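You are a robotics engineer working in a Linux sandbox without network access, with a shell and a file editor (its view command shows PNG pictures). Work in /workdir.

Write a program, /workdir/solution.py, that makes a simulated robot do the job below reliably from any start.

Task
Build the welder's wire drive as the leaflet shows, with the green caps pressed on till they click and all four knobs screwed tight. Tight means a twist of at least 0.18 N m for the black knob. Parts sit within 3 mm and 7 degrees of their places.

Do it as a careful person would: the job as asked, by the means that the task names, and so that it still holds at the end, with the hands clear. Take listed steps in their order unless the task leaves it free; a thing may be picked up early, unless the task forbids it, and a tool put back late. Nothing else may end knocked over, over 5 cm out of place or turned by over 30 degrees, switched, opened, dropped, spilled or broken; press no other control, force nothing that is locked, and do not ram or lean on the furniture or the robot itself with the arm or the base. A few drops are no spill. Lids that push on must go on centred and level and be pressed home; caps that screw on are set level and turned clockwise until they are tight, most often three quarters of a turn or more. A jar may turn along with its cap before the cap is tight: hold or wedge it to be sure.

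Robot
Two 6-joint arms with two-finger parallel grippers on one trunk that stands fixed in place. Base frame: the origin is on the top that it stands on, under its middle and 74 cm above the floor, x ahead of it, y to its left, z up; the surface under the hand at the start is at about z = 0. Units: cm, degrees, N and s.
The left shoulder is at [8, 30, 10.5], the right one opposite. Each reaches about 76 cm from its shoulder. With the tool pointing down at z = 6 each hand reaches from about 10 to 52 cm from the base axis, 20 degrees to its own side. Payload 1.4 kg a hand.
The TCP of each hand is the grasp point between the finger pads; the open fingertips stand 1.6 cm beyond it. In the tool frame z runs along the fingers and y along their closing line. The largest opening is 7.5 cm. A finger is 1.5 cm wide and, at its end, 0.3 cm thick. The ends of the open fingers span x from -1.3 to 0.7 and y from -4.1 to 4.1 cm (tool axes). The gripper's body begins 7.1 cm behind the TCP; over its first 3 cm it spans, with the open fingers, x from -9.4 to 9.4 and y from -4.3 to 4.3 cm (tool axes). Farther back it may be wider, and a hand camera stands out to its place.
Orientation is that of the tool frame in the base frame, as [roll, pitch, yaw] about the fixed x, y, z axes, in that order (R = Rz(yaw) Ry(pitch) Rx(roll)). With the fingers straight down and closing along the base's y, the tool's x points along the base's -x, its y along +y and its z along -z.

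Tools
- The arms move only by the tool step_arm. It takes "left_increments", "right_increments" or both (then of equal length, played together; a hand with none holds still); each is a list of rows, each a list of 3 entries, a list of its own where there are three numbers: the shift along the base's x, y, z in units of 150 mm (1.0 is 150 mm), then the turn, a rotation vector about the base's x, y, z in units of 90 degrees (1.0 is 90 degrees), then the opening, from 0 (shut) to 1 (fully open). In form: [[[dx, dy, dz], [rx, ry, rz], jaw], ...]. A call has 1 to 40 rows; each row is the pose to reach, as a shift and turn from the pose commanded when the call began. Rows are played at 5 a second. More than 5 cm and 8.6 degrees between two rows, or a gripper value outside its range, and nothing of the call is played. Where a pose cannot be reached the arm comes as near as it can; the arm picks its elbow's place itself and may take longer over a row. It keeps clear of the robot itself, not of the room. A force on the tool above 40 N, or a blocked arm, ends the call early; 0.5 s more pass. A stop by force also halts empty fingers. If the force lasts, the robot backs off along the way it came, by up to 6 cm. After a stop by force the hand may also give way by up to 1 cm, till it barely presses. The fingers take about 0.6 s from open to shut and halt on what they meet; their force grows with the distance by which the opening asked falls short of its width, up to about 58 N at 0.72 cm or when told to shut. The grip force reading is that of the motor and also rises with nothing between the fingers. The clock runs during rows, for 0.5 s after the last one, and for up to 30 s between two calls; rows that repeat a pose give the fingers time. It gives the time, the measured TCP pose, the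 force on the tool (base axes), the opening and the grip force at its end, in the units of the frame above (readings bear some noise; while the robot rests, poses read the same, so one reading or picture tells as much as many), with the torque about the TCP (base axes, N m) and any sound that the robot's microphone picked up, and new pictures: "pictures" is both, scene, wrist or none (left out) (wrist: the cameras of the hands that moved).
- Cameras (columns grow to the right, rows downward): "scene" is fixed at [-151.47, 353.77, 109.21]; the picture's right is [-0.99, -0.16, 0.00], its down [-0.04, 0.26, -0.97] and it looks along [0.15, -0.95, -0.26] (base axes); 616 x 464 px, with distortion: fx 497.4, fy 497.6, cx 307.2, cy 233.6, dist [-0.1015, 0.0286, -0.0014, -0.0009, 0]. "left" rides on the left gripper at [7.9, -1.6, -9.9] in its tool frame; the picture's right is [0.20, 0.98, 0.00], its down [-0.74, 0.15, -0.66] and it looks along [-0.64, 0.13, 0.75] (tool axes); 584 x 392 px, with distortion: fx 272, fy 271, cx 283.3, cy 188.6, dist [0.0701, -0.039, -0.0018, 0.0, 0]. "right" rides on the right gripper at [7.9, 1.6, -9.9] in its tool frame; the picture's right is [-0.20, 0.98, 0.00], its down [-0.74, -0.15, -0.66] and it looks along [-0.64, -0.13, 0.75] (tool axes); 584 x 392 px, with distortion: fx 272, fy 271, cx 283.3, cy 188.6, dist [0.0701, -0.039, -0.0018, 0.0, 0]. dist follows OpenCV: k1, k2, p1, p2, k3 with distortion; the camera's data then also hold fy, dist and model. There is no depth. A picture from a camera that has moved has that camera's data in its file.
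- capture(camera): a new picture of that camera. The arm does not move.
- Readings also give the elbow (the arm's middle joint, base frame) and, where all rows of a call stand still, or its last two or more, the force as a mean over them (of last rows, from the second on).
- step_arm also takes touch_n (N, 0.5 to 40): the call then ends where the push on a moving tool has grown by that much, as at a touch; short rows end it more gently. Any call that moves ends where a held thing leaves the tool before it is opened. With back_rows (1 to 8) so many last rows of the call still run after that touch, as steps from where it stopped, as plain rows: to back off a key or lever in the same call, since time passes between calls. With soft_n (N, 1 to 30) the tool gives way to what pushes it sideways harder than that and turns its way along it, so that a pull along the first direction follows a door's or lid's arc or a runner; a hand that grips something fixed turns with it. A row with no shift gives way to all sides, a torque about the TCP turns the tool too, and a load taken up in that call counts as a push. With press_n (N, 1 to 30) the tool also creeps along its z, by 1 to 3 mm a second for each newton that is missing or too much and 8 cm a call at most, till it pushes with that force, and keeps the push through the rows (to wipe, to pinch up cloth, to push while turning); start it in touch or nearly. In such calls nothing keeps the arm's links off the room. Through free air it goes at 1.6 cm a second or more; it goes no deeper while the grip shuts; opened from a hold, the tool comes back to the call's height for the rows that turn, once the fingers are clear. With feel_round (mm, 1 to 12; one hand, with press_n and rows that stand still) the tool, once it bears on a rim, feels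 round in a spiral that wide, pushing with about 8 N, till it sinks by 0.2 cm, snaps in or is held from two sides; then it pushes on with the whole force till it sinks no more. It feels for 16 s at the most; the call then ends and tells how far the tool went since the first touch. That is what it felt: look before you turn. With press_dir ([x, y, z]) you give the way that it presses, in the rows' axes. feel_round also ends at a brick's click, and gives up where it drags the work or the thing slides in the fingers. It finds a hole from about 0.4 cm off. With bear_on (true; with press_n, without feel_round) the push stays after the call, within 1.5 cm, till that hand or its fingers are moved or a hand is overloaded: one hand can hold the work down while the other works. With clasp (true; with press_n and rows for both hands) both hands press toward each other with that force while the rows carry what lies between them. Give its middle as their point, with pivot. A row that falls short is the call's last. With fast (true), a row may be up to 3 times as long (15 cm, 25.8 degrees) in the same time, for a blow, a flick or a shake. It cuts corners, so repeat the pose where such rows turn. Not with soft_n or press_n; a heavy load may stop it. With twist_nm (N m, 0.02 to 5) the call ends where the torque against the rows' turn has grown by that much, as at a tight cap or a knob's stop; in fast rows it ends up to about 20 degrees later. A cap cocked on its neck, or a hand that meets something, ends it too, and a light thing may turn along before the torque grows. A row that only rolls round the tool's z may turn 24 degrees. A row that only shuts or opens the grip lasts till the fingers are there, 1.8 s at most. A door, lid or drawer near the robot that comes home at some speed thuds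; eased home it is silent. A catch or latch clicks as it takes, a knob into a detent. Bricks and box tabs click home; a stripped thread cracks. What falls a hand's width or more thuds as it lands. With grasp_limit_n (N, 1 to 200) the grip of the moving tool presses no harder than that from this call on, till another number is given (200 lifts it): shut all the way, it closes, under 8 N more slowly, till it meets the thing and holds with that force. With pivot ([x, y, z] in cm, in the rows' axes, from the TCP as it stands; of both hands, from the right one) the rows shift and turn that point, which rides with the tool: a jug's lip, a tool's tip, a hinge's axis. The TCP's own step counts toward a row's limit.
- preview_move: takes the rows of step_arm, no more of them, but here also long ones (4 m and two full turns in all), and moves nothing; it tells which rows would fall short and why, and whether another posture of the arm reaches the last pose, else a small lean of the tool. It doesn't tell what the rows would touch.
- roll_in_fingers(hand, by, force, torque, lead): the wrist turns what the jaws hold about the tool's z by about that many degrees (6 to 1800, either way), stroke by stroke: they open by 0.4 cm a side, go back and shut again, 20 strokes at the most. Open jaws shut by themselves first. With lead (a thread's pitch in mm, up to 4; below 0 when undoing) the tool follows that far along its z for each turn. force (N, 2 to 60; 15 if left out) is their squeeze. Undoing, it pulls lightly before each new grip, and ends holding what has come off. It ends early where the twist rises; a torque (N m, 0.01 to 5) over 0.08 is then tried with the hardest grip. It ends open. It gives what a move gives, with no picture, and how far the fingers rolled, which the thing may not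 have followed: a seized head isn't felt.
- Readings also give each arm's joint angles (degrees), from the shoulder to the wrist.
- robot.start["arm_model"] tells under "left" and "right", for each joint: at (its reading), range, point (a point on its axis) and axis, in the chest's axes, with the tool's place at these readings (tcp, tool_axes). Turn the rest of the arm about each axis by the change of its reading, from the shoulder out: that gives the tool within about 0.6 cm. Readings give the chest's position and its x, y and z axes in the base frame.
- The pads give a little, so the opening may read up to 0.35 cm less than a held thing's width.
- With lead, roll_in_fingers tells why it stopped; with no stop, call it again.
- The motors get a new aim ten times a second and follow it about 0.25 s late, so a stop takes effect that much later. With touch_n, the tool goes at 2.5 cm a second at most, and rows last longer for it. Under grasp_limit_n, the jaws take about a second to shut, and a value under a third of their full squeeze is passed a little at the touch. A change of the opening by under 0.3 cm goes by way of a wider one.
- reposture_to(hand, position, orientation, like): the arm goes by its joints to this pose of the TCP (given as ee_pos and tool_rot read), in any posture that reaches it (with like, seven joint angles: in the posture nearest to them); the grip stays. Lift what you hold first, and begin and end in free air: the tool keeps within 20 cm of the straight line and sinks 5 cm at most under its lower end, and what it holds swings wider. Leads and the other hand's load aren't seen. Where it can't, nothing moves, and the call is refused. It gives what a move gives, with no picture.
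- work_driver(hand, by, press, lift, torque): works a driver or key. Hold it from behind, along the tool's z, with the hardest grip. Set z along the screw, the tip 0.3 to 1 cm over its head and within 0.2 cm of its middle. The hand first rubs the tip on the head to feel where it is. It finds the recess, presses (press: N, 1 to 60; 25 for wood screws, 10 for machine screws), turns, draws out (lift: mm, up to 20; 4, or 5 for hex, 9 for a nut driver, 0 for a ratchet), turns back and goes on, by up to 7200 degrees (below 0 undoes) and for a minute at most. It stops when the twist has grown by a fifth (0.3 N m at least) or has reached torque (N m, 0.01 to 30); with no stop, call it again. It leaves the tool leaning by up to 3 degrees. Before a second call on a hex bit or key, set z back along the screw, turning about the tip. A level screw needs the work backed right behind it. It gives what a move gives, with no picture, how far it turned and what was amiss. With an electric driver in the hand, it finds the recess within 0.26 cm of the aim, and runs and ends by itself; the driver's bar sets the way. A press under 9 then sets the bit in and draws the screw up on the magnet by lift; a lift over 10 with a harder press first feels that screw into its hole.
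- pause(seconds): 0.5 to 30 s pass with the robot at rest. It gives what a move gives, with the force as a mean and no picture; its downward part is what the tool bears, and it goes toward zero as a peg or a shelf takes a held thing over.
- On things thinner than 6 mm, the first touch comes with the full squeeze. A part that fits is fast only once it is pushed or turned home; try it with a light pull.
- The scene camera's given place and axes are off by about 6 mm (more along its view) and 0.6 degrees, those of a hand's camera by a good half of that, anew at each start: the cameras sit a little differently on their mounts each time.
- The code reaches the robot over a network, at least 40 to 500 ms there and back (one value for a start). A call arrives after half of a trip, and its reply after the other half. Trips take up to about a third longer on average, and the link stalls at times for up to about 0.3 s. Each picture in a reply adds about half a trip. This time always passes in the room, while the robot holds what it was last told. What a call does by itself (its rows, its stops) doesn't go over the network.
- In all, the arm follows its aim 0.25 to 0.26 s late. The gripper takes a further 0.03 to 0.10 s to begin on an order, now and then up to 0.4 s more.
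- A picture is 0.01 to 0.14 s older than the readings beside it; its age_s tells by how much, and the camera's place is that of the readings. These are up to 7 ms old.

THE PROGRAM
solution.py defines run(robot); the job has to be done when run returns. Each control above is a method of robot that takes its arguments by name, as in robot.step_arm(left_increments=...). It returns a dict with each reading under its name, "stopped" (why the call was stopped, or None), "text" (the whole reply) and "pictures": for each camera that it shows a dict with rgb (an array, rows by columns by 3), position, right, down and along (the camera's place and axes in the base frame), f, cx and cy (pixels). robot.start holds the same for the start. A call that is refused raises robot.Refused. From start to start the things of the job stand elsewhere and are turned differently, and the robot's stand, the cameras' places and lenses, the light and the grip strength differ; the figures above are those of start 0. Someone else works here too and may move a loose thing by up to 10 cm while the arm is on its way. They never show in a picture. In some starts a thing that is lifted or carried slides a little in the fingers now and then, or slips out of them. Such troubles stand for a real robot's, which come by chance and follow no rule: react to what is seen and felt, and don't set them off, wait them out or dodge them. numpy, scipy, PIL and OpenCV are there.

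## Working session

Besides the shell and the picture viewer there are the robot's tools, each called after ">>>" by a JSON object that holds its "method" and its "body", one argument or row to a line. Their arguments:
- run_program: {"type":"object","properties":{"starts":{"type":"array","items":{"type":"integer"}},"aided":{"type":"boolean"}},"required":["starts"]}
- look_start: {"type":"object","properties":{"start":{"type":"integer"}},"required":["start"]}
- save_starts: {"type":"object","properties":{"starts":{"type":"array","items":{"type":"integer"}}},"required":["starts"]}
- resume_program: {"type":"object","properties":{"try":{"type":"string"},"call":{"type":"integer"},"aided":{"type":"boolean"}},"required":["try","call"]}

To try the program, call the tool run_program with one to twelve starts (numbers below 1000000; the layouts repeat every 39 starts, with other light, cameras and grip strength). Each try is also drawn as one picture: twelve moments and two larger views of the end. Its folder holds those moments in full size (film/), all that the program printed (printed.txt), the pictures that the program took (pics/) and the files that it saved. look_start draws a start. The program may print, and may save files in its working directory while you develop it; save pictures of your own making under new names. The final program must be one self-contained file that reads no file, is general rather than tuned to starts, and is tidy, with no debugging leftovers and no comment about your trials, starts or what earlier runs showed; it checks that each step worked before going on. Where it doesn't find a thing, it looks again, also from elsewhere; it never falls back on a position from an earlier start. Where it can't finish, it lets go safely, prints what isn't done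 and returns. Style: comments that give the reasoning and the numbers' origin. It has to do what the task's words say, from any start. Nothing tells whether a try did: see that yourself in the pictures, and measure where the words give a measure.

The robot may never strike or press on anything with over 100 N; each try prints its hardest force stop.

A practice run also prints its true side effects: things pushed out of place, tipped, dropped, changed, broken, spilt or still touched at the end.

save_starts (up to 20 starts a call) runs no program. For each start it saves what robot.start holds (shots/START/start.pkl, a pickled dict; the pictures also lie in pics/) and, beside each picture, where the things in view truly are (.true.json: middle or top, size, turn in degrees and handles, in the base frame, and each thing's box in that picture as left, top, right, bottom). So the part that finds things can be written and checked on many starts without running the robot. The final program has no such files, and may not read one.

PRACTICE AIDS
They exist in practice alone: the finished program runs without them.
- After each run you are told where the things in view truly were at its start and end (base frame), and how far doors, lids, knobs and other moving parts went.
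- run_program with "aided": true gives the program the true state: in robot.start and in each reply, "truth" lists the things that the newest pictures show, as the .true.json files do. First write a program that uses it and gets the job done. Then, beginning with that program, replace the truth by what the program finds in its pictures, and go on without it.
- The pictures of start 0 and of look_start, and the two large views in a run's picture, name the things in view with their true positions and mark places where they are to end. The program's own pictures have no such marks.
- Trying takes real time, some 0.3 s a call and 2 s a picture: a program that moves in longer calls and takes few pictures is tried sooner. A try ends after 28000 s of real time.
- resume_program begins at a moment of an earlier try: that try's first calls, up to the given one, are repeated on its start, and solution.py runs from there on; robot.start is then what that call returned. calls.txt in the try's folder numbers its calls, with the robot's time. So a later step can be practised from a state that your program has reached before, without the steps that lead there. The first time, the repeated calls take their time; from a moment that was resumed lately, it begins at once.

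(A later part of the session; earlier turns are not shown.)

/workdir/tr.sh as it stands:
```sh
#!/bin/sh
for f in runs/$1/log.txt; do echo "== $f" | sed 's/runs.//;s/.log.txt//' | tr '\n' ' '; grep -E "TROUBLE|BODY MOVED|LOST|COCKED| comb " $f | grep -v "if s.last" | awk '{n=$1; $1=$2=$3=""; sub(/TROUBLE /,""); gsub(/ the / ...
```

```bash
cd /workdir && wc -l src/*.py && ls runs | tail -20 && ./tr.sh '032*' | head -80
```

```text
   157 src/a_geom.py
    88 src/b_shape.py
   166 src/c_models.py
   209 src/d_view.py
   240 src/e_arm.py
   168 src/f_find.py
   259 src/g_bench.py
    87 src/h_ways.py
   193 src/i_grasps.py
   126 src/j_job.py
    34 src/k_seats.py
   316 src/l_fitter.py
   136 src/m_run.py
    36 src/x_basic.py
    73 src/x_dev.py
     6 src/x_full.py
    16 src/x_prev.py
    12 src/x_prev2.py
    10 src/x_prev3.py
    16 src/x_probe.py
    16 src/x_rub.py
     7 src/x_run10.py
    18 src/x_run11.py
    59 src/x_run12.py
    39 src/x_run13.py
    51 src/x_run8.py
    17 src/x_run9.py
     6 src/x_survey.py
  2561 total
024_start50
025_start50
026_start50
027_start50
028_start50
029_start50
030_start50
031_start50
032_start16
032_start17
032_start20
032_start21
032_start22
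032_start25
032_start26
032_start27
032_start28
032_start29
032_start30
032_start31
== 032_start16  | 118:right arm was stopped on its way: stopped in row 9 ( | 119:LOST gear [ 26.03 -12.54 13.12] | 123:gear is not where it was | 437:body does not show as it should | 876:knob does not get tight
== 032_start17  | 60:pinion is not where it was | 305:tensioner does not go in
== 032_start20  | 38:pinion is not where it was | 193:right arm was stopped on its way: stopped in row 11  | 194:LOST arm [ 29.96 -25.87 14.87] | 196:there is no way to take armx3
== 032_start21 
== 032_start22  | 47:pinion is not where it was
== 032_start25  | 166:arm is not in fingers as it should be | 167:LOST arm [ 24.55 -31.78 5.85] | 242:tensioner is not where it was | 367:fingers missed yellow
== 032_start26  | 307:yellow does not get down to table | 367:yellow cannot be put down | 411:LOST yellow [ 33.9 -42.78 12.47] | 649:roller is not where it was | 754:no roller can be foundx3 | 997:there is no way to take rollerx4
== 032_start27  | 270:fingers missed yellowx2
== 032_start28  | 68:pinion is not where it was
== 032_start29  | 109:gear is not where it was | 189:no gear can be foundx2 | 679:there is no way to take capx14
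== 032_start30 
== 032_start31  | 76:right arm was stopped on its way: stopped in row 9 ( | 77:LOST pinion [30.83 -2.01 14.68] | 178:no pinion can be foundx4
```

```bash
cd /workdir && cat src/m_run.py src/l_fitter.py
```

```text
# ----------------------------------------------------------------------------
# The job.
# ----------------------------------------------------------------------------
SETBACKS = (Trouble, ValueError, IndexError, cv2.error)  # an odd picture can leave a fit with nothing to work on


class Job(Fitter):
    def __init__(self, robot):
        super().__init__(robot)
        self.seats, self.searches, self.setback = leaflet(), 0, None

    def fetchable(self, kind):
        """The loose parts of a kind, searched for if none is known. One that lies on the body has to come off first."""
        for n in range(40):
            parts = [part for part in self.bench.loose if part.kind == kind]
            if parts:
                return [part for part in parts if part.on_body] or parts
            log('search', kind)
            self.searches += 1
            if n % 8 == 5:
                plate = apply(self.bench.body, box(range(-6, 7, 3), range(-9, 10, 3), [1]))
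                self.look_at(plate, np.ones(len(plate)), (20, 30))
            else:
                self.search(kind, (18, 30) if n % 2 else (24, 40))
        raise Trouble(f"no {kind} can be found")

    def first_move(self, route, part, seat):
        """The same route, part and seat; or those of a neighbour, if it is worth clearing that out of the way first."""
        loose, options = self.bench.loose, [(route.cost, route, part, seat)]
        for other in [other for other in loose if other is not part and norm(other.middle - part.middle) < 15]:
            loose.remove(other)
            cost = self.route(part, seat).cost + HOP
            loose.append(other)
            if cost < route.cost:
                clearing = self.route(other, None)
                options.append((cost + clearing.cost + HOP * other.failures, clearing, other, None))
        return min(options, key=lambda option: option[0])[1:]

    def advance(self, parts, seats):
        """Bring one of these parts to one of these seats, or a stop nearer to it, or clear the way to it."""
        options = [(self.route(part, seat), part, seat) for part in parts for seat in seats]
        route, part, seat = min(options, key=lambda option: option[0].cost + HOP * option[1].failures)
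        if route.cost > 6 * HOP:
            route, part, seat = self.first_move(route, part, seat)
        try:
            if route.cost == np.inf:
                self.bench.caution = max(self.bench.caution - 0.15, 0.7)
                around = part.middle + np.vstack([circle(radius, 0) for radius in (0, 4, 8)])
                self.look_at(around, np.ones(len(around)), (18, 34))
            route, grasp = self.approach(part, seat, route)
            with self.attempt(grasp):
                self.pick(part, route, grasp)
        except Trouble:
            part.failures += 1
            if part.failures % 3 == 0:  # it may never have been there; if it is, a search finds it again
                self.bench.lose(part)
            raise
        self.bench.caution = 1.0
        if route.stop is not None:
            self.set_down(route.arm, route.drop)
        elif seat:
            self.fit_in(route.arm, seat)
        else:
            self.put_away(route.arm)

    def empty_hands(self):
        """Put down what a hand still holds. If it has slipped out, the search for it begins below the hand."""
        for arm in self.arms:
            if arm.held:
                arm.grip(0)
            if arm.held and arm.width > 0.5:
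                self.put_away(arm)
            if arm.held and arm.width > 0.5:
                raise Trouble(f"the {arm.held.kind} cannot be put down")
            if arm.held:
                arm.held.T = arm.tool @ inv(arm.hold)
                log('LOST', arm.held.kind, arm.held.middle)
                self.bench.lose(arm.held)
                arm.held = None

    def open_seats(self):
        """The open seats of the leaflet's first unfinished step. A pop does not tell which cap came off, so it opens all."""
        caps = [seat for seat in self.seats if seat.kind == "cap" and seat.part]
        for seat in caps:
            seat.done = self.link.clicks >= len(caps)
        seats = [seat for seat in self.seats if not seat.done]
        return [seat for seat in seats if seat.kind == seats[0].kind]

    def work_on(self, seats):
        """Fasten a part that sits in one of these seats, or else bring one nearer."""
        self.empty_hands()
        kind, filled = seats[0].kind, [seat for seat in seats if seat.part]
        if filled:
            seat = min(filled, key=lambda seat: (seat.fastenings, -self.bench.built.index(seat.part)))
            seat.fastenings += 1
            (self.press_home if kind == "cap" else self.tighten)(seat)
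        else:
            self.advance(self.fetchable(kind), seats)

    def build(self):
        if self.bench.body is None:
            self.get_bearings()
        log('SURVEY', [a.name for a in self.arms], self.missing(), len(self.bench.loose), SPY.npic)
        tries = {kind: 10 + 10 * count for kind, count in KIT.items()}
        while seats := self.open_seats():
            save_state(self)
            kind = seats[0].kind
            tries[kind] -= 1
            if tries[kind] < 0 or self.searches > 150:
                raise Trouble(f"the {kind} gives too much trouble")
            try:
                self.work_on(seats)
            except SETBACKS as trouble:
                log('TROUBLE', trouble if isinstance(trouble, Trouble) else traceback.format_exc())
                self.setback = trouble

    def withdraw(self):
        with contextlib.suppress(*SETBACKS):
            self.empty_hands()
        for arm in self.bench.arms * 2:
            with contextlib.suppress(*SETBACKS):
                if abs(arm.joints - PARK).max() > 5:
                    self.travel(arm, PARK)


def run(robot):
    job = Job(robot)
    try:
        job.build()
    except SETBACKS as trouble:
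        print(f"Giving up, since {trouble}. The last setback: {job.setback}.")
    job.withdraw()
    undone = [seat.kind for seat in job.seats if not seat.done]
    print(f"Not built in or not fastened: {', '.join(undone)}." if undone else "The wire drive is built.")


# ----------------------------------------------------------------------------
# Handling the parts.
# ----------------------------------------------------------------------------
GRIP = 40  # N; at this the pads slip on a knob at about 0.4 N m, which spares its thread
KNOB_OPENING = 3.7


class Fitter(Scout):
    def route(self, part, seat):
        return Route(self.bench, self.arms, part, seat)

    @contextlib.contextmanager
    def attempt(self, tool):
        """If the work inside goes wrong, later plans shy away from this tool pose."""
        try:
            yield
        except Trouble:
            self.bench.mishaps.append(tool)
            raise

    def approach(self, part, seat, route):
        """Bring a hand over a part and look, until the part lies as the plan took it to. Gives the route and the grasp."""
        bench, kind = self.bench, part.kind
        for _ in range(4):
            if route.cost == np.inf:
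                raise Trouble(f"there is no way to take the {part.kind}")
            arm, before, planned = route.arm, part.T, part.T @ route.hold
            with self.attempt(planned):
                self.travel(arm, arm.calibration.inverse(backed(planned, HOVER)), route.opening)
                view = arm.look()
                if not part.on_body:
                    bench.notice(arm, view, anew=part)
                if part.T is before:  # glare or neighbours spoil its colour, so its edges have to do
                    match = bench.measure(arm, view, part)
                    if match.support > (0.3 if part.on_body else 0.5) and part in bench.loose:
                        part.T = match.T
                    else:
                        bench.lose(part)
                if part.T is before or part.kind != kind:
                    raise Trouble(f"the {kind} is not where it was")
            grasp = min(part.T @ likenesses(part.kind) @ route.hold, key=lambda tool: gap(tool, planned)[1])
            log('approach', part.kind, part.middle, part.rest, arm.name, f'cost {route.cost:.1f} lean {angle(grasp[:3, 2], -Z):.0f} score {part.score:.1f}', np.array(gap(grasp, planned)), route.stop is not None, true_error(self, part))
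            if np.less(gap(grasp, planned), (0.9, 10)).all():
                return route, grasp
            route = self.route(part, seat)
        raise Trouble(f"the {part.kind} looks different each time")

    def pick(self, part, route, grasp):
        arm = route.arm
        if arm.reach(backed(grasp, 1.8), 0.25):
            arm.reach(grasp, 0.13)
        reached = gap(arm.tool, grasp)[0] < 1.35 - self.bench.caution
        log('  at grasp', apply(inv(grasp), arm.tool[:3, 3]))
        if reached:
            arm.grip(0, grasp_limit_n=GRIP)
        if not reached or not -0.7 < arm.width - route.width < 0.3 or part.on_body and self.stays_down(arm):
            arm.grip(route.opening)
            arm.slide(backed(grasp, HOVER))
            raise Trouble(f"the fingers missed the {part.kind}")
        arm.held, arm.hold = part, inv(part.T) @ grasp @ pose(None, apply(inv(grasp), arm.tool[:3, 3]) * [1, 0, 1])
        self.bench.loose.remove(part)
        arm.slide(shifted(grasp, max(PLATE_HEIGHT + POST_TOP + 0.6 - part.T[2, 3], 1.5) * Z) if part.on_body
                  else shifted(backed(grasp, HOVER - 1.5), 1.5 * Z))
        self.measure_hold(arm, arm.look(), 0.2)

    def measure_hold(self, arm, view, doubt=0.08):
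        """Fit the part in the fingers: as it was, and as if it had slid along the pads and turned between them."""
        part, T = arm.held, inv(arm.hold)
        view = view.seen_from(arm.mount)
        spin = spread_of(0, 1, T[:3, :3] @ part.shape.middle)[:, 3:] @ T[:3, 2] * (7 if part.kind in ROUND else 10 * doubt)
        kept, slid = (view.fit(part.shape, T, np.c_[spread, spin], [arm.fingers(view)])
                      for spread in (spread_of((doubt, 0.04, doubt), 3 * doubt), spread_of((0.5, 0.04, 0.5), (1.5, 15, 1.5))))
        match = slid if slid.support > kept.support + 0.08 else kept  # more freedom alone gains less than that
        log('  hold', f'w {arm.width:.2f} sup {kept.support:.2f} {slid.support:.2f}', apply(match.T, part.shape.middle) - apply(T, part.shape.middle), rotvec(match.T @ inv(T)))
        SPY.note('hold', dict(n=SPY.n, kind=part.kind, T0=T, T=match.T, mount=arm.mount, w=arm.width, h=arm.name, sup=match.support))
        if match.support < 0.2 or arm.width < 0.5:
            raise Trouble(f"the {part.kind} is not in the fingers as it should be")
        arm.hold, part.T = inv(match.T), arm.tool @ match.T

    def let_go(self, arm, away, extra=0.8):
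        part, tool = arm.held, arm.tool
        part.T, arm.held = tool @ inv(arm.hold), None
        self.bench.loose.append(part)
        arm.slide(shifted(tool, -0.1 * Z))  # or the hand would spring to its command as it opens
        arm.grip(arm.width + extra)
        for _ in range(3):
            if arm.slide(shifted(tool, away), 0.8) and gap(arm.tool, shifted(tool, away))[0] < 0.8:
                break
        arm.follow([arm.raised(arm.aim, 2)])

    def set_down(self, arm, drop):
        """Set the held part down on the table, with the tool at about this pose."""
        with self.attempt(drop):
            self.travel(arm, arm.calibration.inverse(shifted(drop, 3 * Z)))
            with contextlib.suppress(Trouble):
                self.measure_hold(arm, arm.look())
            corners = apply(drop @ inv(arm.hold), arm.held.shape.corners)
            drop = shifted(drop, (self.bench.floor.height(corners.mean(0)) - corners[:, 2].min()) * Z)
            arm.reach(shifted(drop, Z), 0.3)
            arm.slide(shifted(drop, -0.3 * Z), 0.4)
            log('  set down', (arm.tool @ inv(arm.hold))[:3, 3], arm.tool[:3, 3] - drop[:3, 3], arm.reading('wrist_force'))
            if gap(arm.tool, drop)[0] > 1:
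                arm.slide(shifted(drop, 4 * Z))
                raise Trouble(f"the {arm.held.kind} does not get down to the table")
        self.let_go(arm, -3 * drop[:3, 2], 1.5)

    def put_away(self, arm):
        """Get a part that cannot be put in as it is held back onto the table; at worst askew, with the fingers straight down."""
        part, options = arm.held, []
        for T, rest in zip(*places(self.bench, [arm], part)):
            for hold, drawback in (arm.hold, HOP * bool(rest)), (pose(DOWN, 3.5 * Z), 5 * HOP):
                cost, drop, _ = stance(self.bench, arm, part, T, hold, arm.width, 3)
                options.append((cost + drawback, drop))
        for cost, drop in sorted(options, key=lambda option: option[0])[:8]:
            if arm.held and arm.width > 0.5 and cost < np.inf:
                with contextlib.suppress(Trouble):
                    self.set_down(arm, drop)

    def watch_body(self, arm, view):
        """Find the body in a picture. It stands loose, so a misfit beyond the arm's errors means that it has been moved."""
        bench = self.bench
        borne = [part for part in bench.built + bench.loose if part.on_body]

        def fit(T, spread):
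            blockers = [(part.shape, T @ inv(bench.body) @ part.T, 0.1) for part in borne]
            return view.fit(BODY, T, spread, blockers + arm.blockers(view))

        match = fit(bench.body, spread_of(0.2, 0.5, bench.body[:3, 3] - view.eye))
        if match.support < 0.36:  # a right fit finds half of the edges, a wrong one a sixth
            wide = spread_of((1.3, 1.3, 0.1), (0.3, 0.3, 7))
            guesses = [fit(shifted(bench.body, offset), wide) for offset in box(range(-9, 10, 3), range(-9, 10, 3), [0])]
            match = fit(max(guesses + [match], key=lambda guess: (guess.support - 0.2) * guess.length).T, wide / 3)
        log('  body', f'sup {match.support:.2f}', match.T[:3, 3] - bench.body[:3, 3], rotvec(match.T @ inv(bench.body)))
        if match.support < 0.3:
            raise Trouble("the body does not show as it should")
        if gap(match.T, bench.body)[0] > 0.8 or abs(rotvec(match.T @ inv(bench.body))[2]) > 1.2:
            log('BODY MOVED')
            move = pose(rot(Z, heading(match.T[:3, 0])), [*match.T[:2, 3], PLATE_HEIGHT]) @ inv(bench.body)
            bench.body = move @ bench.body
            for part in borne:
                part.T = move @ part.T
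        self.learn(arm, view, match)

    def sight(self, arm, seat):
        """Take a picture over the body. Gives the view and the seat's pose as this arm has to aim for it."""
        bench, view = self.bench, arm.look()
        if arm.held:
            self.measure_hold(arm, view)
        self.watch_body(arm, view)
        if arm.held:
            arm.held.T = view.camera @ inv(arm.hold @ arm.mount)
            log('  part', apply(inv(seat.pose(bench.body)), arm.held.T[:3, 3]), f'tilt {angle(arm.held.T[:3, 2], Z):.1f}', true_error(self, arm.held))
        if seat.on:
            carrier = seat.on.part
            spread = spread_of((0.02, 0.02, 0.01), (0.1, 0.1, 1.5), carrier.middle - carrier.T[:3, 3])
            found = view.fit(carrier.shape, carrier.T, spread, bench.blockers(arm, view, carrier))
            log('  carrier', f'sup {found.support:.2f} len {found.length:.0f}', apply(inv(seat.on.pose(bench.body)) @ found.T, 5.5 * X) - 5.5 * X)
            carrier.T = found.T
        SPY.note('sight', dict(n=SPY.n, camera=view.camera, mount=arm.mount, w=arm.width, h=arm.name, body=bench.body, seat=(seat.kind, seat.pose(bench.body)), held=arm.held and arm.held.T, built=[(p.kind, p.T) for p in bench.built]))
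        return view, arm.tool @ arm.mount @ inv(view.camera) @ seat.pose(bench.body)

    def lower(self, arm, tool, seat):
        """Lower the held part until the tool has this pose. Where it bears on a rim before that, rub it in."""
        def height():
            return arm.tool[2, 3] - tool[2, 3]

        arm.reach(shifted(tool, (seat.entry + 0.4) * Z), 0.07)
        log('  above', arm.tool[:3, 3] - tool[:3, 3])
        # Once on its pin, a pressure roller is drawn back, or it might come to sit on the steel roller's rim.
        wanted, rubs, aside = height(), 0, 0.35 * self.bench.body[:3, 0] * (seat.kind == "roller")
        while wanted > 0:
            if aside.any() and height() < seat.entry - 0.4:
                arm.shift(aside)
                aside = 0 * aside
            step = 1.2 if wanted > 1.0 else wanted + 0.4
            arm.shift(-step * Z)
            wanted -= step
            log('  down', f'{wanted:.2f}', arm.tool[:3, 3] - tool[:3, 3], arm.reading('wrist_force'))
            if height() > max(wanted + 0.55, 0.28):
                rubs += 1
                if rubs > 3 or not arm.rub():
                    return False
                log('  felt', arm.tool[:3, 3] - tool[:3, 3], arm.reading('wrist_force'), rotvec(arm.tool @ inv(tool)))
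                wanted = max(height(), 0.01)
                arm.slide(pose(tool[:3, :3], arm.tool[:3, 3]))
        return True

    def stays_down(self, arm):
        """Whether the held part stands a pull of about 4 N, as a knob does once its thread has caught. 7 N would tip the body."""
        start = arm.tool
        arm.slide(shifted(start, 0.9 * Z), 0.3, rest=2)
        risen = arm.tool[2, 3] - start[2, 3]
        log('  pull', f'{risen:.2f}', arm.reading('wrist_force'))
        arm.slide(shifted(start, -0.3 * Z), 0.4)
        return risen < 0.4

    def fit_in(self, arm, seat):
        """Take the held part to its seat, put it in, and look whether it sits right."""
        bench, part, lift, clicks = self.bench, arm.held, seat.entry + LIFT, self.link.clicks
        cost, tool, _ = stance(bench, arm, part, shifted(seat.pose(bench.body), 0.3 * Z), arm.hold, arm.width, lift - 0.4, fussy=True)
        if cost == np.inf:
            bench.mishaps.append(seat.pose(bench.body) @ arm.hold)
            raise Trouble(f"the {part.kind} cannot be put in as it is held")
        log('fit_in', f'cost {cost:.1f} lean {angle(tool[:3, 2], -Z):.0f}', arm.calibration.inverse(tool).round())
        with self.attempt(tool):
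            self.travel(arm, arm.calibration.inverse(shifted(tool, (lift - 0.3) * Z)))
            for _ in range(3):
                tool = nearest(part.kind, self.sight(arm, seat)[1], arm.tool @ inv(arm.hold)) @ arm.hold
                self.lower(arm, tool, seat)
                if self.link.clicks > clicks:
                    break
                view, _ = self.sight(arm, seat)
                if view.across(part.T[:3, 3], seat.pose(bench.body)[:3, 3]) < 0.25 and gap(part.T, seat.pose(bench.body))[0] < 0.5:
                    break
                if seat.kind == "knob" and self.stays_down(arm):
                    break
                arm.reach(shifted(tool, lift * Z), 0.3)
            else:
                raise Trouble(f"the {part.kind} does not go in")
            self.let_go(arm, min(lift, 2.5) * Z)
            if self.link.clicks <= clicks:  # a cap that has clicked is home, and would now lift its arm along
                self.check(arm, part, seat)
        bench.loose.remove(part)
        bench.built.append(part)
        seat.part, seat.done = part, seat.kind not in ("cap", "knob")

    def check(self, arm, part, seat):
        """Look whether a part sits in its seat."""
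        view, _ = self.sight(arm, seat)
        goal = part.T = nearest(part.kind, seat.pose(self.bench.body), part.T)
        match = self.bench.measure(arm, view, part, shift=0.15, turn=5)
        off = view.across(apply(match.T, part.shape.middle), part.middle)
        turn = gap(match.T, nearest(part.kind, goal, match.T))[1]
        log('  RESULT', part.kind, f'sup {match.support:.2f} off {off:.2f} turn {turn:.1f}', true_error(self, part))
        if match.support < 0.2 or off > (0.45 if seat.on else 0.25) or turn > 7:  # a pressure arm swings a little unseen
            part.T = match.T
            raise Trouble(f"the {part.kind} does not sit right")

    def press_home(self, seat):
        """Push on a cap with shut fingers until it clicks. The arm gives way by a cm for each 6 N, so this ends near 25 N."""
        cap, clicks, options = seat.part, self.link.clicks, []
        for arm, pitch in itertools.product(self.arms, range(-21, 22, 7)):
            # Of leaning fingers, the lower corner goes on the cap's middle.
            hold = pose(rot(Y, pitch) @ DOWN, cap.shape.corners.max(0) * Z) @ pose(None, (np.clip(pitch / 30, -0.45, 0.45), 0, -TIP))
            options.append((*stance(self.bench, arm, cap, cap.T, hold, 0, 1.5, fussy=True)[:2], arm))
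        cost, tool, arm = min(options, key=lambda option: option[0])
        if cost == np.inf:
            raise Trouble("no hand can press the cap")
        with self.attempt(tool):
            self.travel(arm, arm.calibration.inverse(shifted(tool, 1.5 * Z)), 0.1)
        tool = shifted(tool, self.sight(arm, seat)[1][:3, 3] - cap.T[:3, 3])
        arm.reach(shifted(tool, 0.5 * Z))
        for _ in range(5):
            if self.link.clicks > clicks or not arm.shift(-Z):
                break
            log('  press', arm.tool[:3, 3] - tool[:3, 3], arm.reading('wrist_force'))
        arm.shift(-0.5 * Z)
        arm.slide(shifted(tool, 1.5 * Z))
        arm.follow([arm.raised(arm.aim, 2)], 3)
        self.check(arm, cap, seat)

    def tighten(self, seat):
        """Screw a knob down, stroke by stroke, until it stands a twist of about 0.3 N m."""
        def twist():
            """The hand's roll trails its command by 0.7 degrees for friction, and by 1 more for each 0.13 N m."""
            return 0.13 * (rotvec(arm.model.forward(arm.joints) @ inv(arm.model.forward(arm.aim)))[2] - 0.7)

        def try_twist():
            """The greatest twist in a few small steps, none of which can add more than 0.2 N m."""
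            greatest = 0
            for n in range(1, 7):
                if greatest < 0.29:
                    arm.slide(turned(tools[0], rot(Z, -3.5 * n), tools[0][:3, 3]))
                    log('    twist', f'{twist():.2f}', arm.reading('torque')[2], arm.reading('finger_force'))
                    greatest = max(greatest, twist())
            return greatest

        arm, tools = stroke(self.bench, self.arms, seat.part, KNOB_OPENING)
        log('tighten', arm.name, 8 * len(tools), f'lean {angle(tools[0][:3, 2], -Z):.0f}')
        self.travel(arm, arm.raised(arm.calibration.inverse(tools[0]), 2.8), KNOB_OPENING)
        self.sight(arm, seat)
        # A command 0.5 cm too low pushes with 3 N, so that the thread bites.
        back, forth = arm.calibration.inverse(tools), arm.calibration.inverse(shifted(tools, -0.5 * Z))
        arm.follow([back[0]])
        arm.reach(tools[0])
        stiff = 0  # how many grips in a row have met resistance
        for _ in range(6 + 8 * 45 // len(tools)):  # the thread has six turns, and a turn has 45 rows
            arm.grip(0, grasp_limit_n=1.5 * GRIP if stiff or seat.turns > 7 else GRIP)
            if abs(arm.width - 2.6) > 0.4:
                break
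            if stiff:
                greatest = try_twist()
                seat.done = greatest > (0.29 if stiff < 3 else 0.22)  # a weak grip may slip before the higher mark
                stiff = (stiff + 1) * (greatest > 0.15)
            else:
                stiff = not arm.play(forth, twist_nm=0.27) or twist() > 0.09
            end = np.argmin(abs(back[:, 5] - arm.joints[5]))
            seat.turns += end / 45
            log('   stroke', f'{seat.turns:.2f} lag {twist():.2f}', arm.tool[:3, 3] - tools[end][:3, 3], arm.reading('wrist_force'), arm.reading('torque')[2])
            arm.slide(arm.tool)
            arm.grip(KNOB_OPENING)
            if seat.done and seat.turns > 3:
                break
            if seat.done:  # stuck this early it is cocked, so it is turned back for a new start
                log('COCKED')
                arm.play(back[end:])
                arm.grip(0)
                seat.done, seat.turns, stiff, end = False, 0, 0, -1
            arm.play(back[end::-1])
        arm.grip(KNOB_OPENING)
        arm.follow([arm.raised(arm.aim, 4)])
        if not seat.done:
            raise Trouble("the knob does not get tight")
        seat.part.T = shifted(seat.part.T, (THREAD_END - THREAD_START) * Z)
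```

```bash
cd /workdir && cat src/c_models.py src/f_find.py
```

```text
# ----------------------------------------------------------------------------
# The gripper, measured from its outline in the hand cameras. The left one mirrors the right.
# ----------------------------------------------------------------------------
BLADE = np.vstack([box((-0.43, 0.63), (0, 0.26), [1.4]), box((-1.53, 0.62), (0, 0.48), [0.24]),
                   box((-2.46, 0.6), (0, 0.71), [-1.15])])
HEEL = np.vstack([BLADE[-4:], (-6.34, 0.35, -4.74), (-4.6, 2.2, -5.5), (-5.1, 1, -6.5)])
FINGERS = {
    1: [BLADE, np.vstack([HEEL, (0.61, 2.51, -5.5), (0.62, 0.43, -6.23), box((-5.1, 0.62), [2.49], [-6.23])]),
        box((-8, -2.8), (0, 2.5), (-7.8, -6.8))],
    -1: [BLADE, np.vstack([HEEL, (0.58, 2.33, -5), (0.36, 0.43, -6.93), box((-5.1, 0.36), [2.52], [-6.93])]),
         box((-1.79, 0.64), (-3.53, 1), (-7.3, -6.46))]}
RAIL = box((-8, 0.23), (-3.61, 3.61), (-9.7, -7.22))
TIP = 1.55  # the fingers touch things a little beyond their outline
COARSE = 19


@functools.lru_cache(maxsize=None)
def gripper(width, mirror):
    """The fingers at an opening, with their rail. Black on black, they show only in outline."""
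    solids = [(solid + width / 2 * Y) * [1, side, 1] for side in FINGERS for solid in FINGERS[side]]
    shape = Shape([solid * [1, mirror, 1] for solid in solids + [RAIL]], step=0.3)
    shape.sharp[:] = False
    return shape


@functools.lru_cache(maxsize=None)
def hand_balls(width, mirror=0):
    """The whole hand as balls (x, y, z, radius): fine ones on the blades, then COARSE ones behind. Found by touching the table."""
    finger = []
    for z in TIP - 0.14, 1.0, 0.55, 0, -0.7, -1.6, -2.8, -4.2, -5.8:
        radius = np.interp(z, (-5.5, -1.15, 1.4), (1.25, 0.36, 0.15))
        back = np.interp(z, (-4.74, -1.15, TIP), (-6.34, -2.46, -0.75))
        finger += [(x, width / 2 + radius, z, radius) for x in np.linspace(back + 1.4 * radius, 0.65 - radius, 4)]
    heels = [(-8.8, side * (width / 2 + 1.2), -6.3, 1.35) for side in (1, -1)]
    rail = [(x, y, -8.3, 1.6) for x in (-7.9, -5.6, -3.2, -0.9) for y in (-2.9, 0, 2.9)]
    motor = [(-4.4, 0, z, 3.1) for z in (-12, -16)]
    camera = [(8.3, 1.7 * mirror, -10.9, 1.8), (5, mirror, -12, 1.6), (1.5, 0, -12.5, 1.6)]
    return np.vstack([finger, np.array(finger) * [1, -1, 1, 1], heels, rail, motor, camera])


# ----------------------------------------------------------------------------
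# The drive's body, measured in pictures. Its frame: the middle of the plate's top, x to the back.
# ----------------------------------------------------------------------------
PLATE_HEIGHT = 6.2
DRIVE_POST, PIVOT_POST, PINION_POST = np.array([(-2.44, 3.6, 0), (3.96, 8.21, 0), (-4.96, 0, 0)])
TENSIONER_FRAME, OUTER_FRAME, MIDDLE_FRAME = np.array([(4.68, 3.6, 0), (-0.54, 8, 0), (-0.54, 0, 0)])
ARM_HEADING = -123.0
SHOULDER, POST_TOP, PINION_POST_TOP = 2.55, 3.64, 2.21
THREAD_START, THREAD_END = 3.08, 2.36  # a knob slips down to the first height and is tight at the second


def ledge(half_length, inner, height):
    """A bar along x at y = inner, whose top slopes inward as a lead-in."""
    return np.vstack([box((-half_length, half_length), [inner], (0, height - 0.16)),
                      box((-half_length, half_length), [inner + 0.27], (0, height))])


def frame(at, half_x, half_y, height):
    bars = [ledge(half_x, half_y - 0.27, height), ledge(half_y, half_x - 0.27, height)]
    return [apply(pose(rot(Z, 90 * n), at), bars[n % 2]) for n in range(4)]


def body_solids():
    side = frame(OUTER_FRAME, 0.95, 1.35, 0.72) + frame(TENSIONER_FRAME, 1.67, 1.16, 0.46)
    for post in DRIVE_POST, PIVOT_POST:
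        side += [rod(0.485, 0, SHOULDER, post), rod(0.37, SHOULDER, POST_TOP, post)]
    for turn in 0, 180:
        stop = pose(rot(Z, ARM_HEADING), PIVOT_POST) @ pose(rot(Z, turn), 2.2 * X)
        side.append(apply(stop, ledge(0.4, 0.9, 0.52)))
    middle = [box((-7.96, 7.94), (-10.45, 10.45), (-0.81, -0.1)), rod(0.485, 0, PINION_POST_TOP, PINION_POST)]
    return middle + frame(MIDDLE_FRAME, 0.95, 1.05, 0.72) + side + [solid * [1, -1, 1] for solid in side]


BODY = Shape(body_solids(), step=0.4)
HOUSING = Shape([box((-6.4, 6.4), (-7.8, 7.8), (-PLATE_HEIGHT, -0.8)), rod(2.22, 6, 11.3, -3.47 * Z, X)], step=2)
BULK = Shape(BODY.solids[:1] + HOUSING.solids, step=2)


# ----------------------------------------------------------------------------
# The parts, measured likewise. Each stands upright on the origin, as it will sit on the body.
# ----------------------------------------------------------------------------
def bore(radius, top):
    return [(circle(radius, top), Z), (circle(radius, 0), -Z)]


def toothed(count, radius):
    root = radius - 0.31
    tooth = np.vstack([box([root - 0.04], (-0.18, 0.18), (0, 1.2)), box([radius], (-0.1, 0.1), (0, 1.2))])
    return [rod(root, 0, 1.2)] + [tooth @ rot(Z, 360 * n / count) for n in range(count)]


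def nose(start, end, axis):
    return lathed([(0.28, start), (0.28, end - 0.4), (0.1, end)], 1.82 * Z, axis)


LOBES = (1.41, 1.32, 1.28, 1.32)  # a knob's radius, six times round
SHAPES = {
    "gear": Shape(toothed(24, 2.54), bore(0.55, 1.2)),
    "pinion": Shape(toothed(20, 2.13) + [rod(1.09, 1.2, 2.37)], bore(0.56, 2.37)),
    "arm": Shape([rod(1.09, 0, 2.39), np.vstack([box([0.5], (-0.8, 0.8), (0, 1.15)), rod(0.8, 0, 1.15, 5.5 * X)]),
                  lathed([(0.4, 1.15), (0.4, 3.18), (0.31, 3.3)], 5.5 * X)], bore(0.57, 2.39)),
    "tensioner": Shape([box((-1.29, 1.29), (-0.78, 0.78), (0, 1.9)), rod(0.22, -2.54, -1.29, 0.72 * Z, X),
                        rod(0.48, 1.29, 2.4, 1.29 * Z, X), rod(0.74, 2.4, 3.12, 1.29 * Z, X)]),
    "yellow": Shape([box((-0.98, 0.98), (-0.59, 0.59), (0.03, 2.68)), rod(0.3, -1.58, -0.98, 1.82 * Z, X), nose(0.98, 2.42, X)]),
    "orange": Shape([box((-0.67, 0.67), (-0.59, 0.59), (0, 2.69)), nose(0.67, 1.48, X), nose(0.67, 1.48, -X)]),
    "steel": Shape([rod(1.84, 0.06, 0.48), rod(1.55, 0.1, 1.1), rod(1.84, 0.77, 1.18)], bore(0.56, 1.18)),
    "roller": Shape([rod(1.5, 0.05, 1.17)], bore(0.46, 1.17)),
    "cap": Shape([lathed([(0.8, 0.03), (0.8, 1.19), (0.4, 1.3)])], bore(0.4, 0)[1:]),
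    "knob": Shape([rod(0.87, 0, 0.5), np.vstack([circle(radius, z)[:-1] for radius, z in (
        (1.21, 0.5), (LOBES, 0.68), (LOBES, 1.55), (1.21, 1.8))])], bore(0.41, 1.8) + bore(0.56, 1.8))}
SHAPES["knob"].sharp &= abs(SHAPES["knob"].sides[..., 2]).max(0) > 0.99  # black lobes show only in outline

KIT = {"pinion": 1, "gear": 2, "arm": 2, "tensioner": 2, "yellow": 2, "orange": 1, "steel": 2, "roller": 2, "cap": 2, "knob": 4}
ROUND = ("gear", "pinion", "steel", "roller", "cap", "knob")
# The sides that can face up when a part lies loose; the first is as it is built in.
UPS = {"gear": [Z], "steel": [Z], "roller": [Z], "pinion": [Z, -Z], "cap": [Z, Y, -Z], "knob": [Z, Y, -Z],
       "orange": [Z, Y, -Z], "yellow": [Z, Y, -Y, -Z], "tensioner": [Z, Y, -Y, -Z], "arm": [Z, Y, -Y, -Z]}
# Where fingers may pinch: (point between them, closing line, width, that point's x on the pad and depth from the tip, cost).
# The heights keep the tips off the floor and above the frames. Pinches along x serve to right a lying part, and those
# that cost 3 only to get a part out of a tight spot.
PINCHES = {
    **{kind: [(z * Z, Y, width, (0, 0.35), cost) for z, cost in ((0.65, 0), (0.9, 0.4))]
       for kind, width in (("gear", 4.9), ("steel", 3.7), ("roller", 3.0))},
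    "pinion": [(0.65 * Z, Y, 4.1, (0, 0.35), 0.1), (1.9 * Z, Y, 2.2, (0, 0.4), 0)],
    "cap": [(0.8 * Z, Y, 1.6, (0, 0.45), 0), (0.9 * Z, Y, 1.6, (0, 0.35), 0.4), (0.5 * Z, Y, 1.6, (0, 0.3), 0.8),
            *((0.85 * Z, rot(X, tilt) @ Y, 1.8, (0.3, 0.35), 3) for tilt in range(-24, 25, 12))],
    "knob": [(1.1 * Z, Y, 2.8, (0, 0.6), 0), (1.1 * Z, Y, 2.8, (0, 0.35), 0.3)],
    "arm": [(1.9 * Z, rot(Z, turn) @ Y, 2.2, (0, 0.45), 0.3) for turn in range(18, 180, 18)] + [(1.5 * Z, Y, 2.2, (0, 0.7), 0)],
    **{kind: [(z * Z, Y, width, (0, 0.6), 0), (end, X, length, (-0.35, 0.42), 1.5), (end, X, length, (0.3, 0.28), 2.5)]
       for kind, z, width, end, length in (("tensioner", 1.5, 1.6, (0.33, 0, 0.85), 5.7), ("yellow", 1.9, 1.2, (0.48, 0, 1.86), 4.0),
                                           ("orange", 1.9, 1.2, (0, 0, 1.86), 3.0))}}
# More pinches of that last sort: (point, closing line, width).
MAKESHIFTS = {"yellow": [(0.65 * Z, X, 2.0), (1.35 * Z, Z, 2.7)], "orange": [(0.65 * Z, X, 1.4), (1.35 * Z, Z, 2.7)],
              "tensioner": [(0.95 * Z, Z, 1.9)], "cap": [(0.65 * Z, Z, 1.3)], "knob": [(0.9 * Z, Z, 1.8)],
              "arm": [((3.5, 0, 0.7), Y, 1.6), (1.2 * Z, Z, 2.4)] + [((5.5, 0, 2.7), line, 0.85) for line in circle(1, 0, 16)[:8]]}


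@functools.lru_cache(maxsize=None)
def rests(kind):
    """The part's poses at rest on the plane z = 0: on that face of its hull which brings its mass lowest."""
    shape = SHAPES[kind]
    mass = np.average([(s.min(0) + s.max(0)) / 2 for s in shape.solids], 0, [ConvexHull(s).volume for s in shape.solids])
    faces, poses = ConvexHull(shape.corners).equations, []
    for up in UPS[kind]:
        face = max(faces[faces[:, :3] @ up < -0.97], key=lambda face: face @ [*mass, 1])
        R = swing(up if kind in ROUND else -face[:3], Z)
        poses.append(pose(R, -R @ shape.middle * [1, 1, 0] - (shape.corners @ R[2]).min() * Z))
    return np.array(poses)


def spins(step, span=360):
    return np.array([pose(rot(Z, turn)) for turn in np.arange(0, span, step)])


def likenesses(kind):
    """The turns about its upright axis that leave a part as it was."""
    return spins(15 if kind in ROUND else 180 if kind == "orange" else 360)


def nearest(kind, goal, T):
    """Of all poses in which such a part is at the goal, that nearest to T."""
    if kind in ROUND:
        return pose(swing(T[:3, 2], goal[:3, 2]) @ T[:3, :3], goal[:3, 3])
    return min(goal @ likenesses(kind), key=lambda like: gap(like, T)[1])


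# ----------------------------------------------------------------------------
# Finding things in a picture: first by colour and silhouette, then exactly by their edges.
# ----------------------------------------------------------------------------
# The colours of each family of look-alikes, with its kinds.
FAMILIES = (((BLUE,), ("arm",)), ((RED,), ("tensioner",)), ((GREEN,), ("cap",)),
            ((YELLOW, ORANGE, BRASS), ("yellow", "orange", "pinion")), ((GREY,), ("gear", "steel", "roller", "knob")))
FAMILY = {kind: family for family in FAMILIES for kind in family[1]}
COLOURED = {"arm": 2, "tensioner": 1}  # these have bare metal or black after so many solids


class Part:
    """A part at the pose T, last measured from `distance` away."""

    def __init__(self, kind, T, distance=0.0, score=1.0):
        self.kind, self.T, self.distance, self.score = kind, T, distance, score
        self.lead = 0.0  # the log odds against its being something else, or lying otherwise
        self.failures = 0

    def resembles(self, other):
        return self.kind == other.kind and np.less(gap(nearest(self.kind, other.T, self.T), self.T), (2, 40)).all()

    @property
    def shape(self):
        return SHAPES[self.kind]

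    @property
    def middle(self):
        return apply(self.T, self.shape.middle)

    @property
    def on_body(self):
        return self.middle[2] > PLATE_HEIGHT - 1

    @property
    def rest(self):
        return int(np.argmax(rests(self.kind)[:, 2, :3] @ self.T[2, :3]))


def find_plate(view, colours):
    """The pose of the plate, a grey oblong with bare table round it, both ways round. Empty if there is none."""
    step = 0.5
    plane = grid(*(np.arange(-50, 50, step) + at for at in view.eye[:2]), [PLATE_HEIGHT])[:, :, 0]
    colours = view.sample(colours, plane, HIDDEN)
    evidence = np.select([colours == GREY, colours != HIDDEN], [0.3, -1]).astype(np.float32)
    offsets, guesses = grid(*[np.arange(-34, 35) * step] * 2, [0])[:, :, 0], []
    for turn in range(-90, 90, 6):
        outside = (abs(offsets @ rot(Z, turn)) - BODY.solids[0].max(0))[..., :2].max(2)
        template = np.where(outside < 0, 1, -1.0 * (outside < 3)).astype(np.float32)
        _, score, _, (column, row) = cv2.minMaxLoc(cv2.matchTemplate(evidence, template, cv2.TM_CCORR))
        guesses.append((score, turn, plane[row + 34, column + 34]))
    score, turn, middle = max(guesses, key=lambda guess: guess[0])
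    # A whole plate scores 1400; the corner of a larger grey thing gets a third of that.
    return [pose(rot(Z, turn + half), middle) for half in (0, 180) if score > 520]


def find_body(view, fingers):
    """Search a picture for the body. If that fails, the camera may look some degrees higher or lower than is known."""
    colours, best = view.colours(grown(view.silhouette(*fingers[:2]), 5)), Match(None)
    for pitch in 0, 5, -5, 10, -10:
        pitched = view.seen_from(view.camera @ pose(rot(X, pitch)))
        for T in find_plate(pitched, colours) if best.support < 0.45 else []:
            T = view.camera @ inv(pitched.camera) @ T
            spread = np.c_[spread_of(0.4, 3), np.r_[0.05 * (T[:3, 3] - view.eye), 0, 0, 0]]  # its distance is least sure
            match = view.fit(BODY, view.fit(BODY, T, spread, [fingers]).T, spread / 2, [fingers])
            best = max(best, match, key=lambda match: match.support)
    return best


def family_mask(colours, family):
    """The pixels of a family's colours, with bores, inserts and highlights filled in."""
    mask = np.isin(colours, family[0])
    if BRASS in family[0]:
        mask |= (colours == WOOD) & (patches(colours == WOOD)[1] < 3000)  # pale brass has the colour of wood
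    return grown(opened(mask | (patches(~mask)[1] < 900), 1), 1) & (colours != HIDDEN)


def thick_points(mask):
    """The middles of a mask's blobs with their half thickness in pixels, the thickest first."""
    depth = cv2.distanceTransform(np.pad(mask, 1).astype(np.uint8), cv2.DIST_L2, 5)[1:-1, 1:-1]
    rows, columns = np.nonzero((depth >= cv2.dilate(depth, disc(6))) & (depth > 2.5))
    points = []
    for n in np.argsort(-depth[rows, columns]):
        pixel = np.array([columns[n], rows[n]], float)
        if all(norm(pixel - other) > 1.5 * half for other, half in points):
            points.append((pixel, depth[rows[n], columns[n]]))
    return points


class Blob:
    """A blob with its surroundings at 8 pixels a cm, to lay silhouettes on."""

    HALF = 64  # pixels; enough for the longest part

    def __init__(self, view, colours, own, pixel, reach, point):
        numbers, _ = patches(own & painted(view.size, [pixel + circle(reach, 0)[:, :2]]))
        members = np.argwhere(numbers == numbers[int(pixel[1]), int(pixel[0])])
        self.pixel, self.size = members.mean(0)[::-1], len(members) ** 0.5
        self.view, self.zoom = view, 8 / view.scale(point)
        layers = np.dstack([own, own | (colours == GREY), colours != HIDDEN]).astype(np.float32)
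        warp = np.c_[self.zoom * np.eye(2), self.HALF - self.zoom * self.pixel]
        self.layers = cv2.warpAffine(layers, warp, (2 * self.HALF + 1,) * 2)

    def masks(self, kind, T):
        """The coloured area and the whole silhouette of a part, in a square round the blob's centroid."""
        view, shape = self.view, SHAPES[kind]
        pixels = np.clip((view.project(apply(T, shape.corners)) - self.pixel) * self.zoom, -self.HALF, self.HALF)
        half = int(abs(pixels).max()) + 6
        polygons = np.split(pixels + half, np.cumsum([len(solid) for solid in shape.solids[:-1]]))
        count, size = COLOURED.get(kind, len(polygons)), (2 * half + 1,) * 2
        coloured, plain = painted(size, polygons[:count]), painted(size, polygons[count:])
        # The plain solids hide the coloured ones if they are on the camera's side.
        in_front = T[:3, 0] @ (view.eye - T[:3, 3]) > 0 and (coloured & ~plain).any()
        return coloured & ~plain if in_front else coloured, coloured | plain

    def overlap(self, kind, T):
        """Overlap over union of a part laid on the blob's centroid, and the pixel that its middle then has."""
        coloured, whole = self.masks(kind, T)
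        offset = len(whole) // 2 - np.argwhere(coloured).mean(0)[::-1]
        own, solid, shown = cv2.getRectSubPix(self.layers, whole.shape, tuple(self.HALF + offset)).transpose(2, 0, 1)
        rim = grown(whole, 5) & ~whole
        union = whole.sum() + 2 * own[rim].sum() + 0.7 * (1 - shown[rim]).sum()
        return np.where(coloured, own, solid)[whole].sum() / union, self.pixel + offset / self.zoom

    def odds(self, part, match):
        """The log odds that the blob is this fitted part. The weights are a logistic fit to labelled pictures."""
        coloured, whole = self.masks(part.kind, part.T)
        own, solid, shown = cv2.getRectSubPix(self.layers, whole.shape, (self.HALF, self.HALF)).transpose(2, 0, 1)
        near = grown(whole, 1)
        filled, spilt = np.where(coloured, own, solid)[whole].mean(), own[grown(whole, 5) & ~near].mean()
        return (16 * (filled - spilt) - 2 * shown[near & ~whole].mean() + match.support * (18.6 + min(match.length / self.size, 14))
                + 3.1 * telltale(self.view, part) + 2 * part.T[2, 2] - 22.4)


def lightness(view, colours):
    """The brightness of each pixel against that of the mat. Wood is a quarter brighter; black things stay under 0.8."""
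    levels = (view.rgb[..., 1] / np.where(colours == WOOD, 1.25, 1))[colours <= WOOD]
    return view.rgb.mean(2) / np.median(levels if len(levels) else view.rgb)


def likely_kinds(view, light, kinds, pixel, half):
    """Narrow a family down by the tint within `half` pixels of a blob's middle."""
    inner = painted(view.size, [pixel + circle(0.85 * half, 0)[:, :2]])
    (red, blue), light = np.median(view.ratios[inner], 0), np.median(light[inner])
    if "orange" in kinds:
        return ["orange"] if red > -0.47 * blue else ["yellow", "pinion"]
    if "knob" in kinds:
        return ["gear"] * int(light > 0.9) + ["steel"] * int(light > 0.55) + ["knob", "roller"] * int(light < 0.95)
    return kinds


def telltale(view, part):
    """Evidence from the end of a part that faces the camera, of about -1 to 1.

    A knob shows its brass thread, which a black roller lacks. A cap shows a dark bore at its lower end only.
    """
    facing = part.T[:3, 2] @ unit(view.eye - part.middle)
    z, sureness = 2 * part.shape.middle[2] * (facing > 0), min(4 * facing ** 2, 1)

    def contrast(image, *radii):
        inner, outer = (np.median(view.sample(image, apply(part.T, circle(radius, z)), 0)) for radius in radii)
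        return np.clip((inner - outer) / 0.15 - 1, -sureness, 1)

    if part.kind == "cap":
        bore = contrast(-np.log(view.rgb[..., 1] + 4), 0.2, 0.6)
        return 1.5 * bore if facing < 0 else -2 * max(bore, 0)
    return contrast(view.ratios @ [1, -1], 0.47, 0.85) if part.kind == "knob" else 0
```

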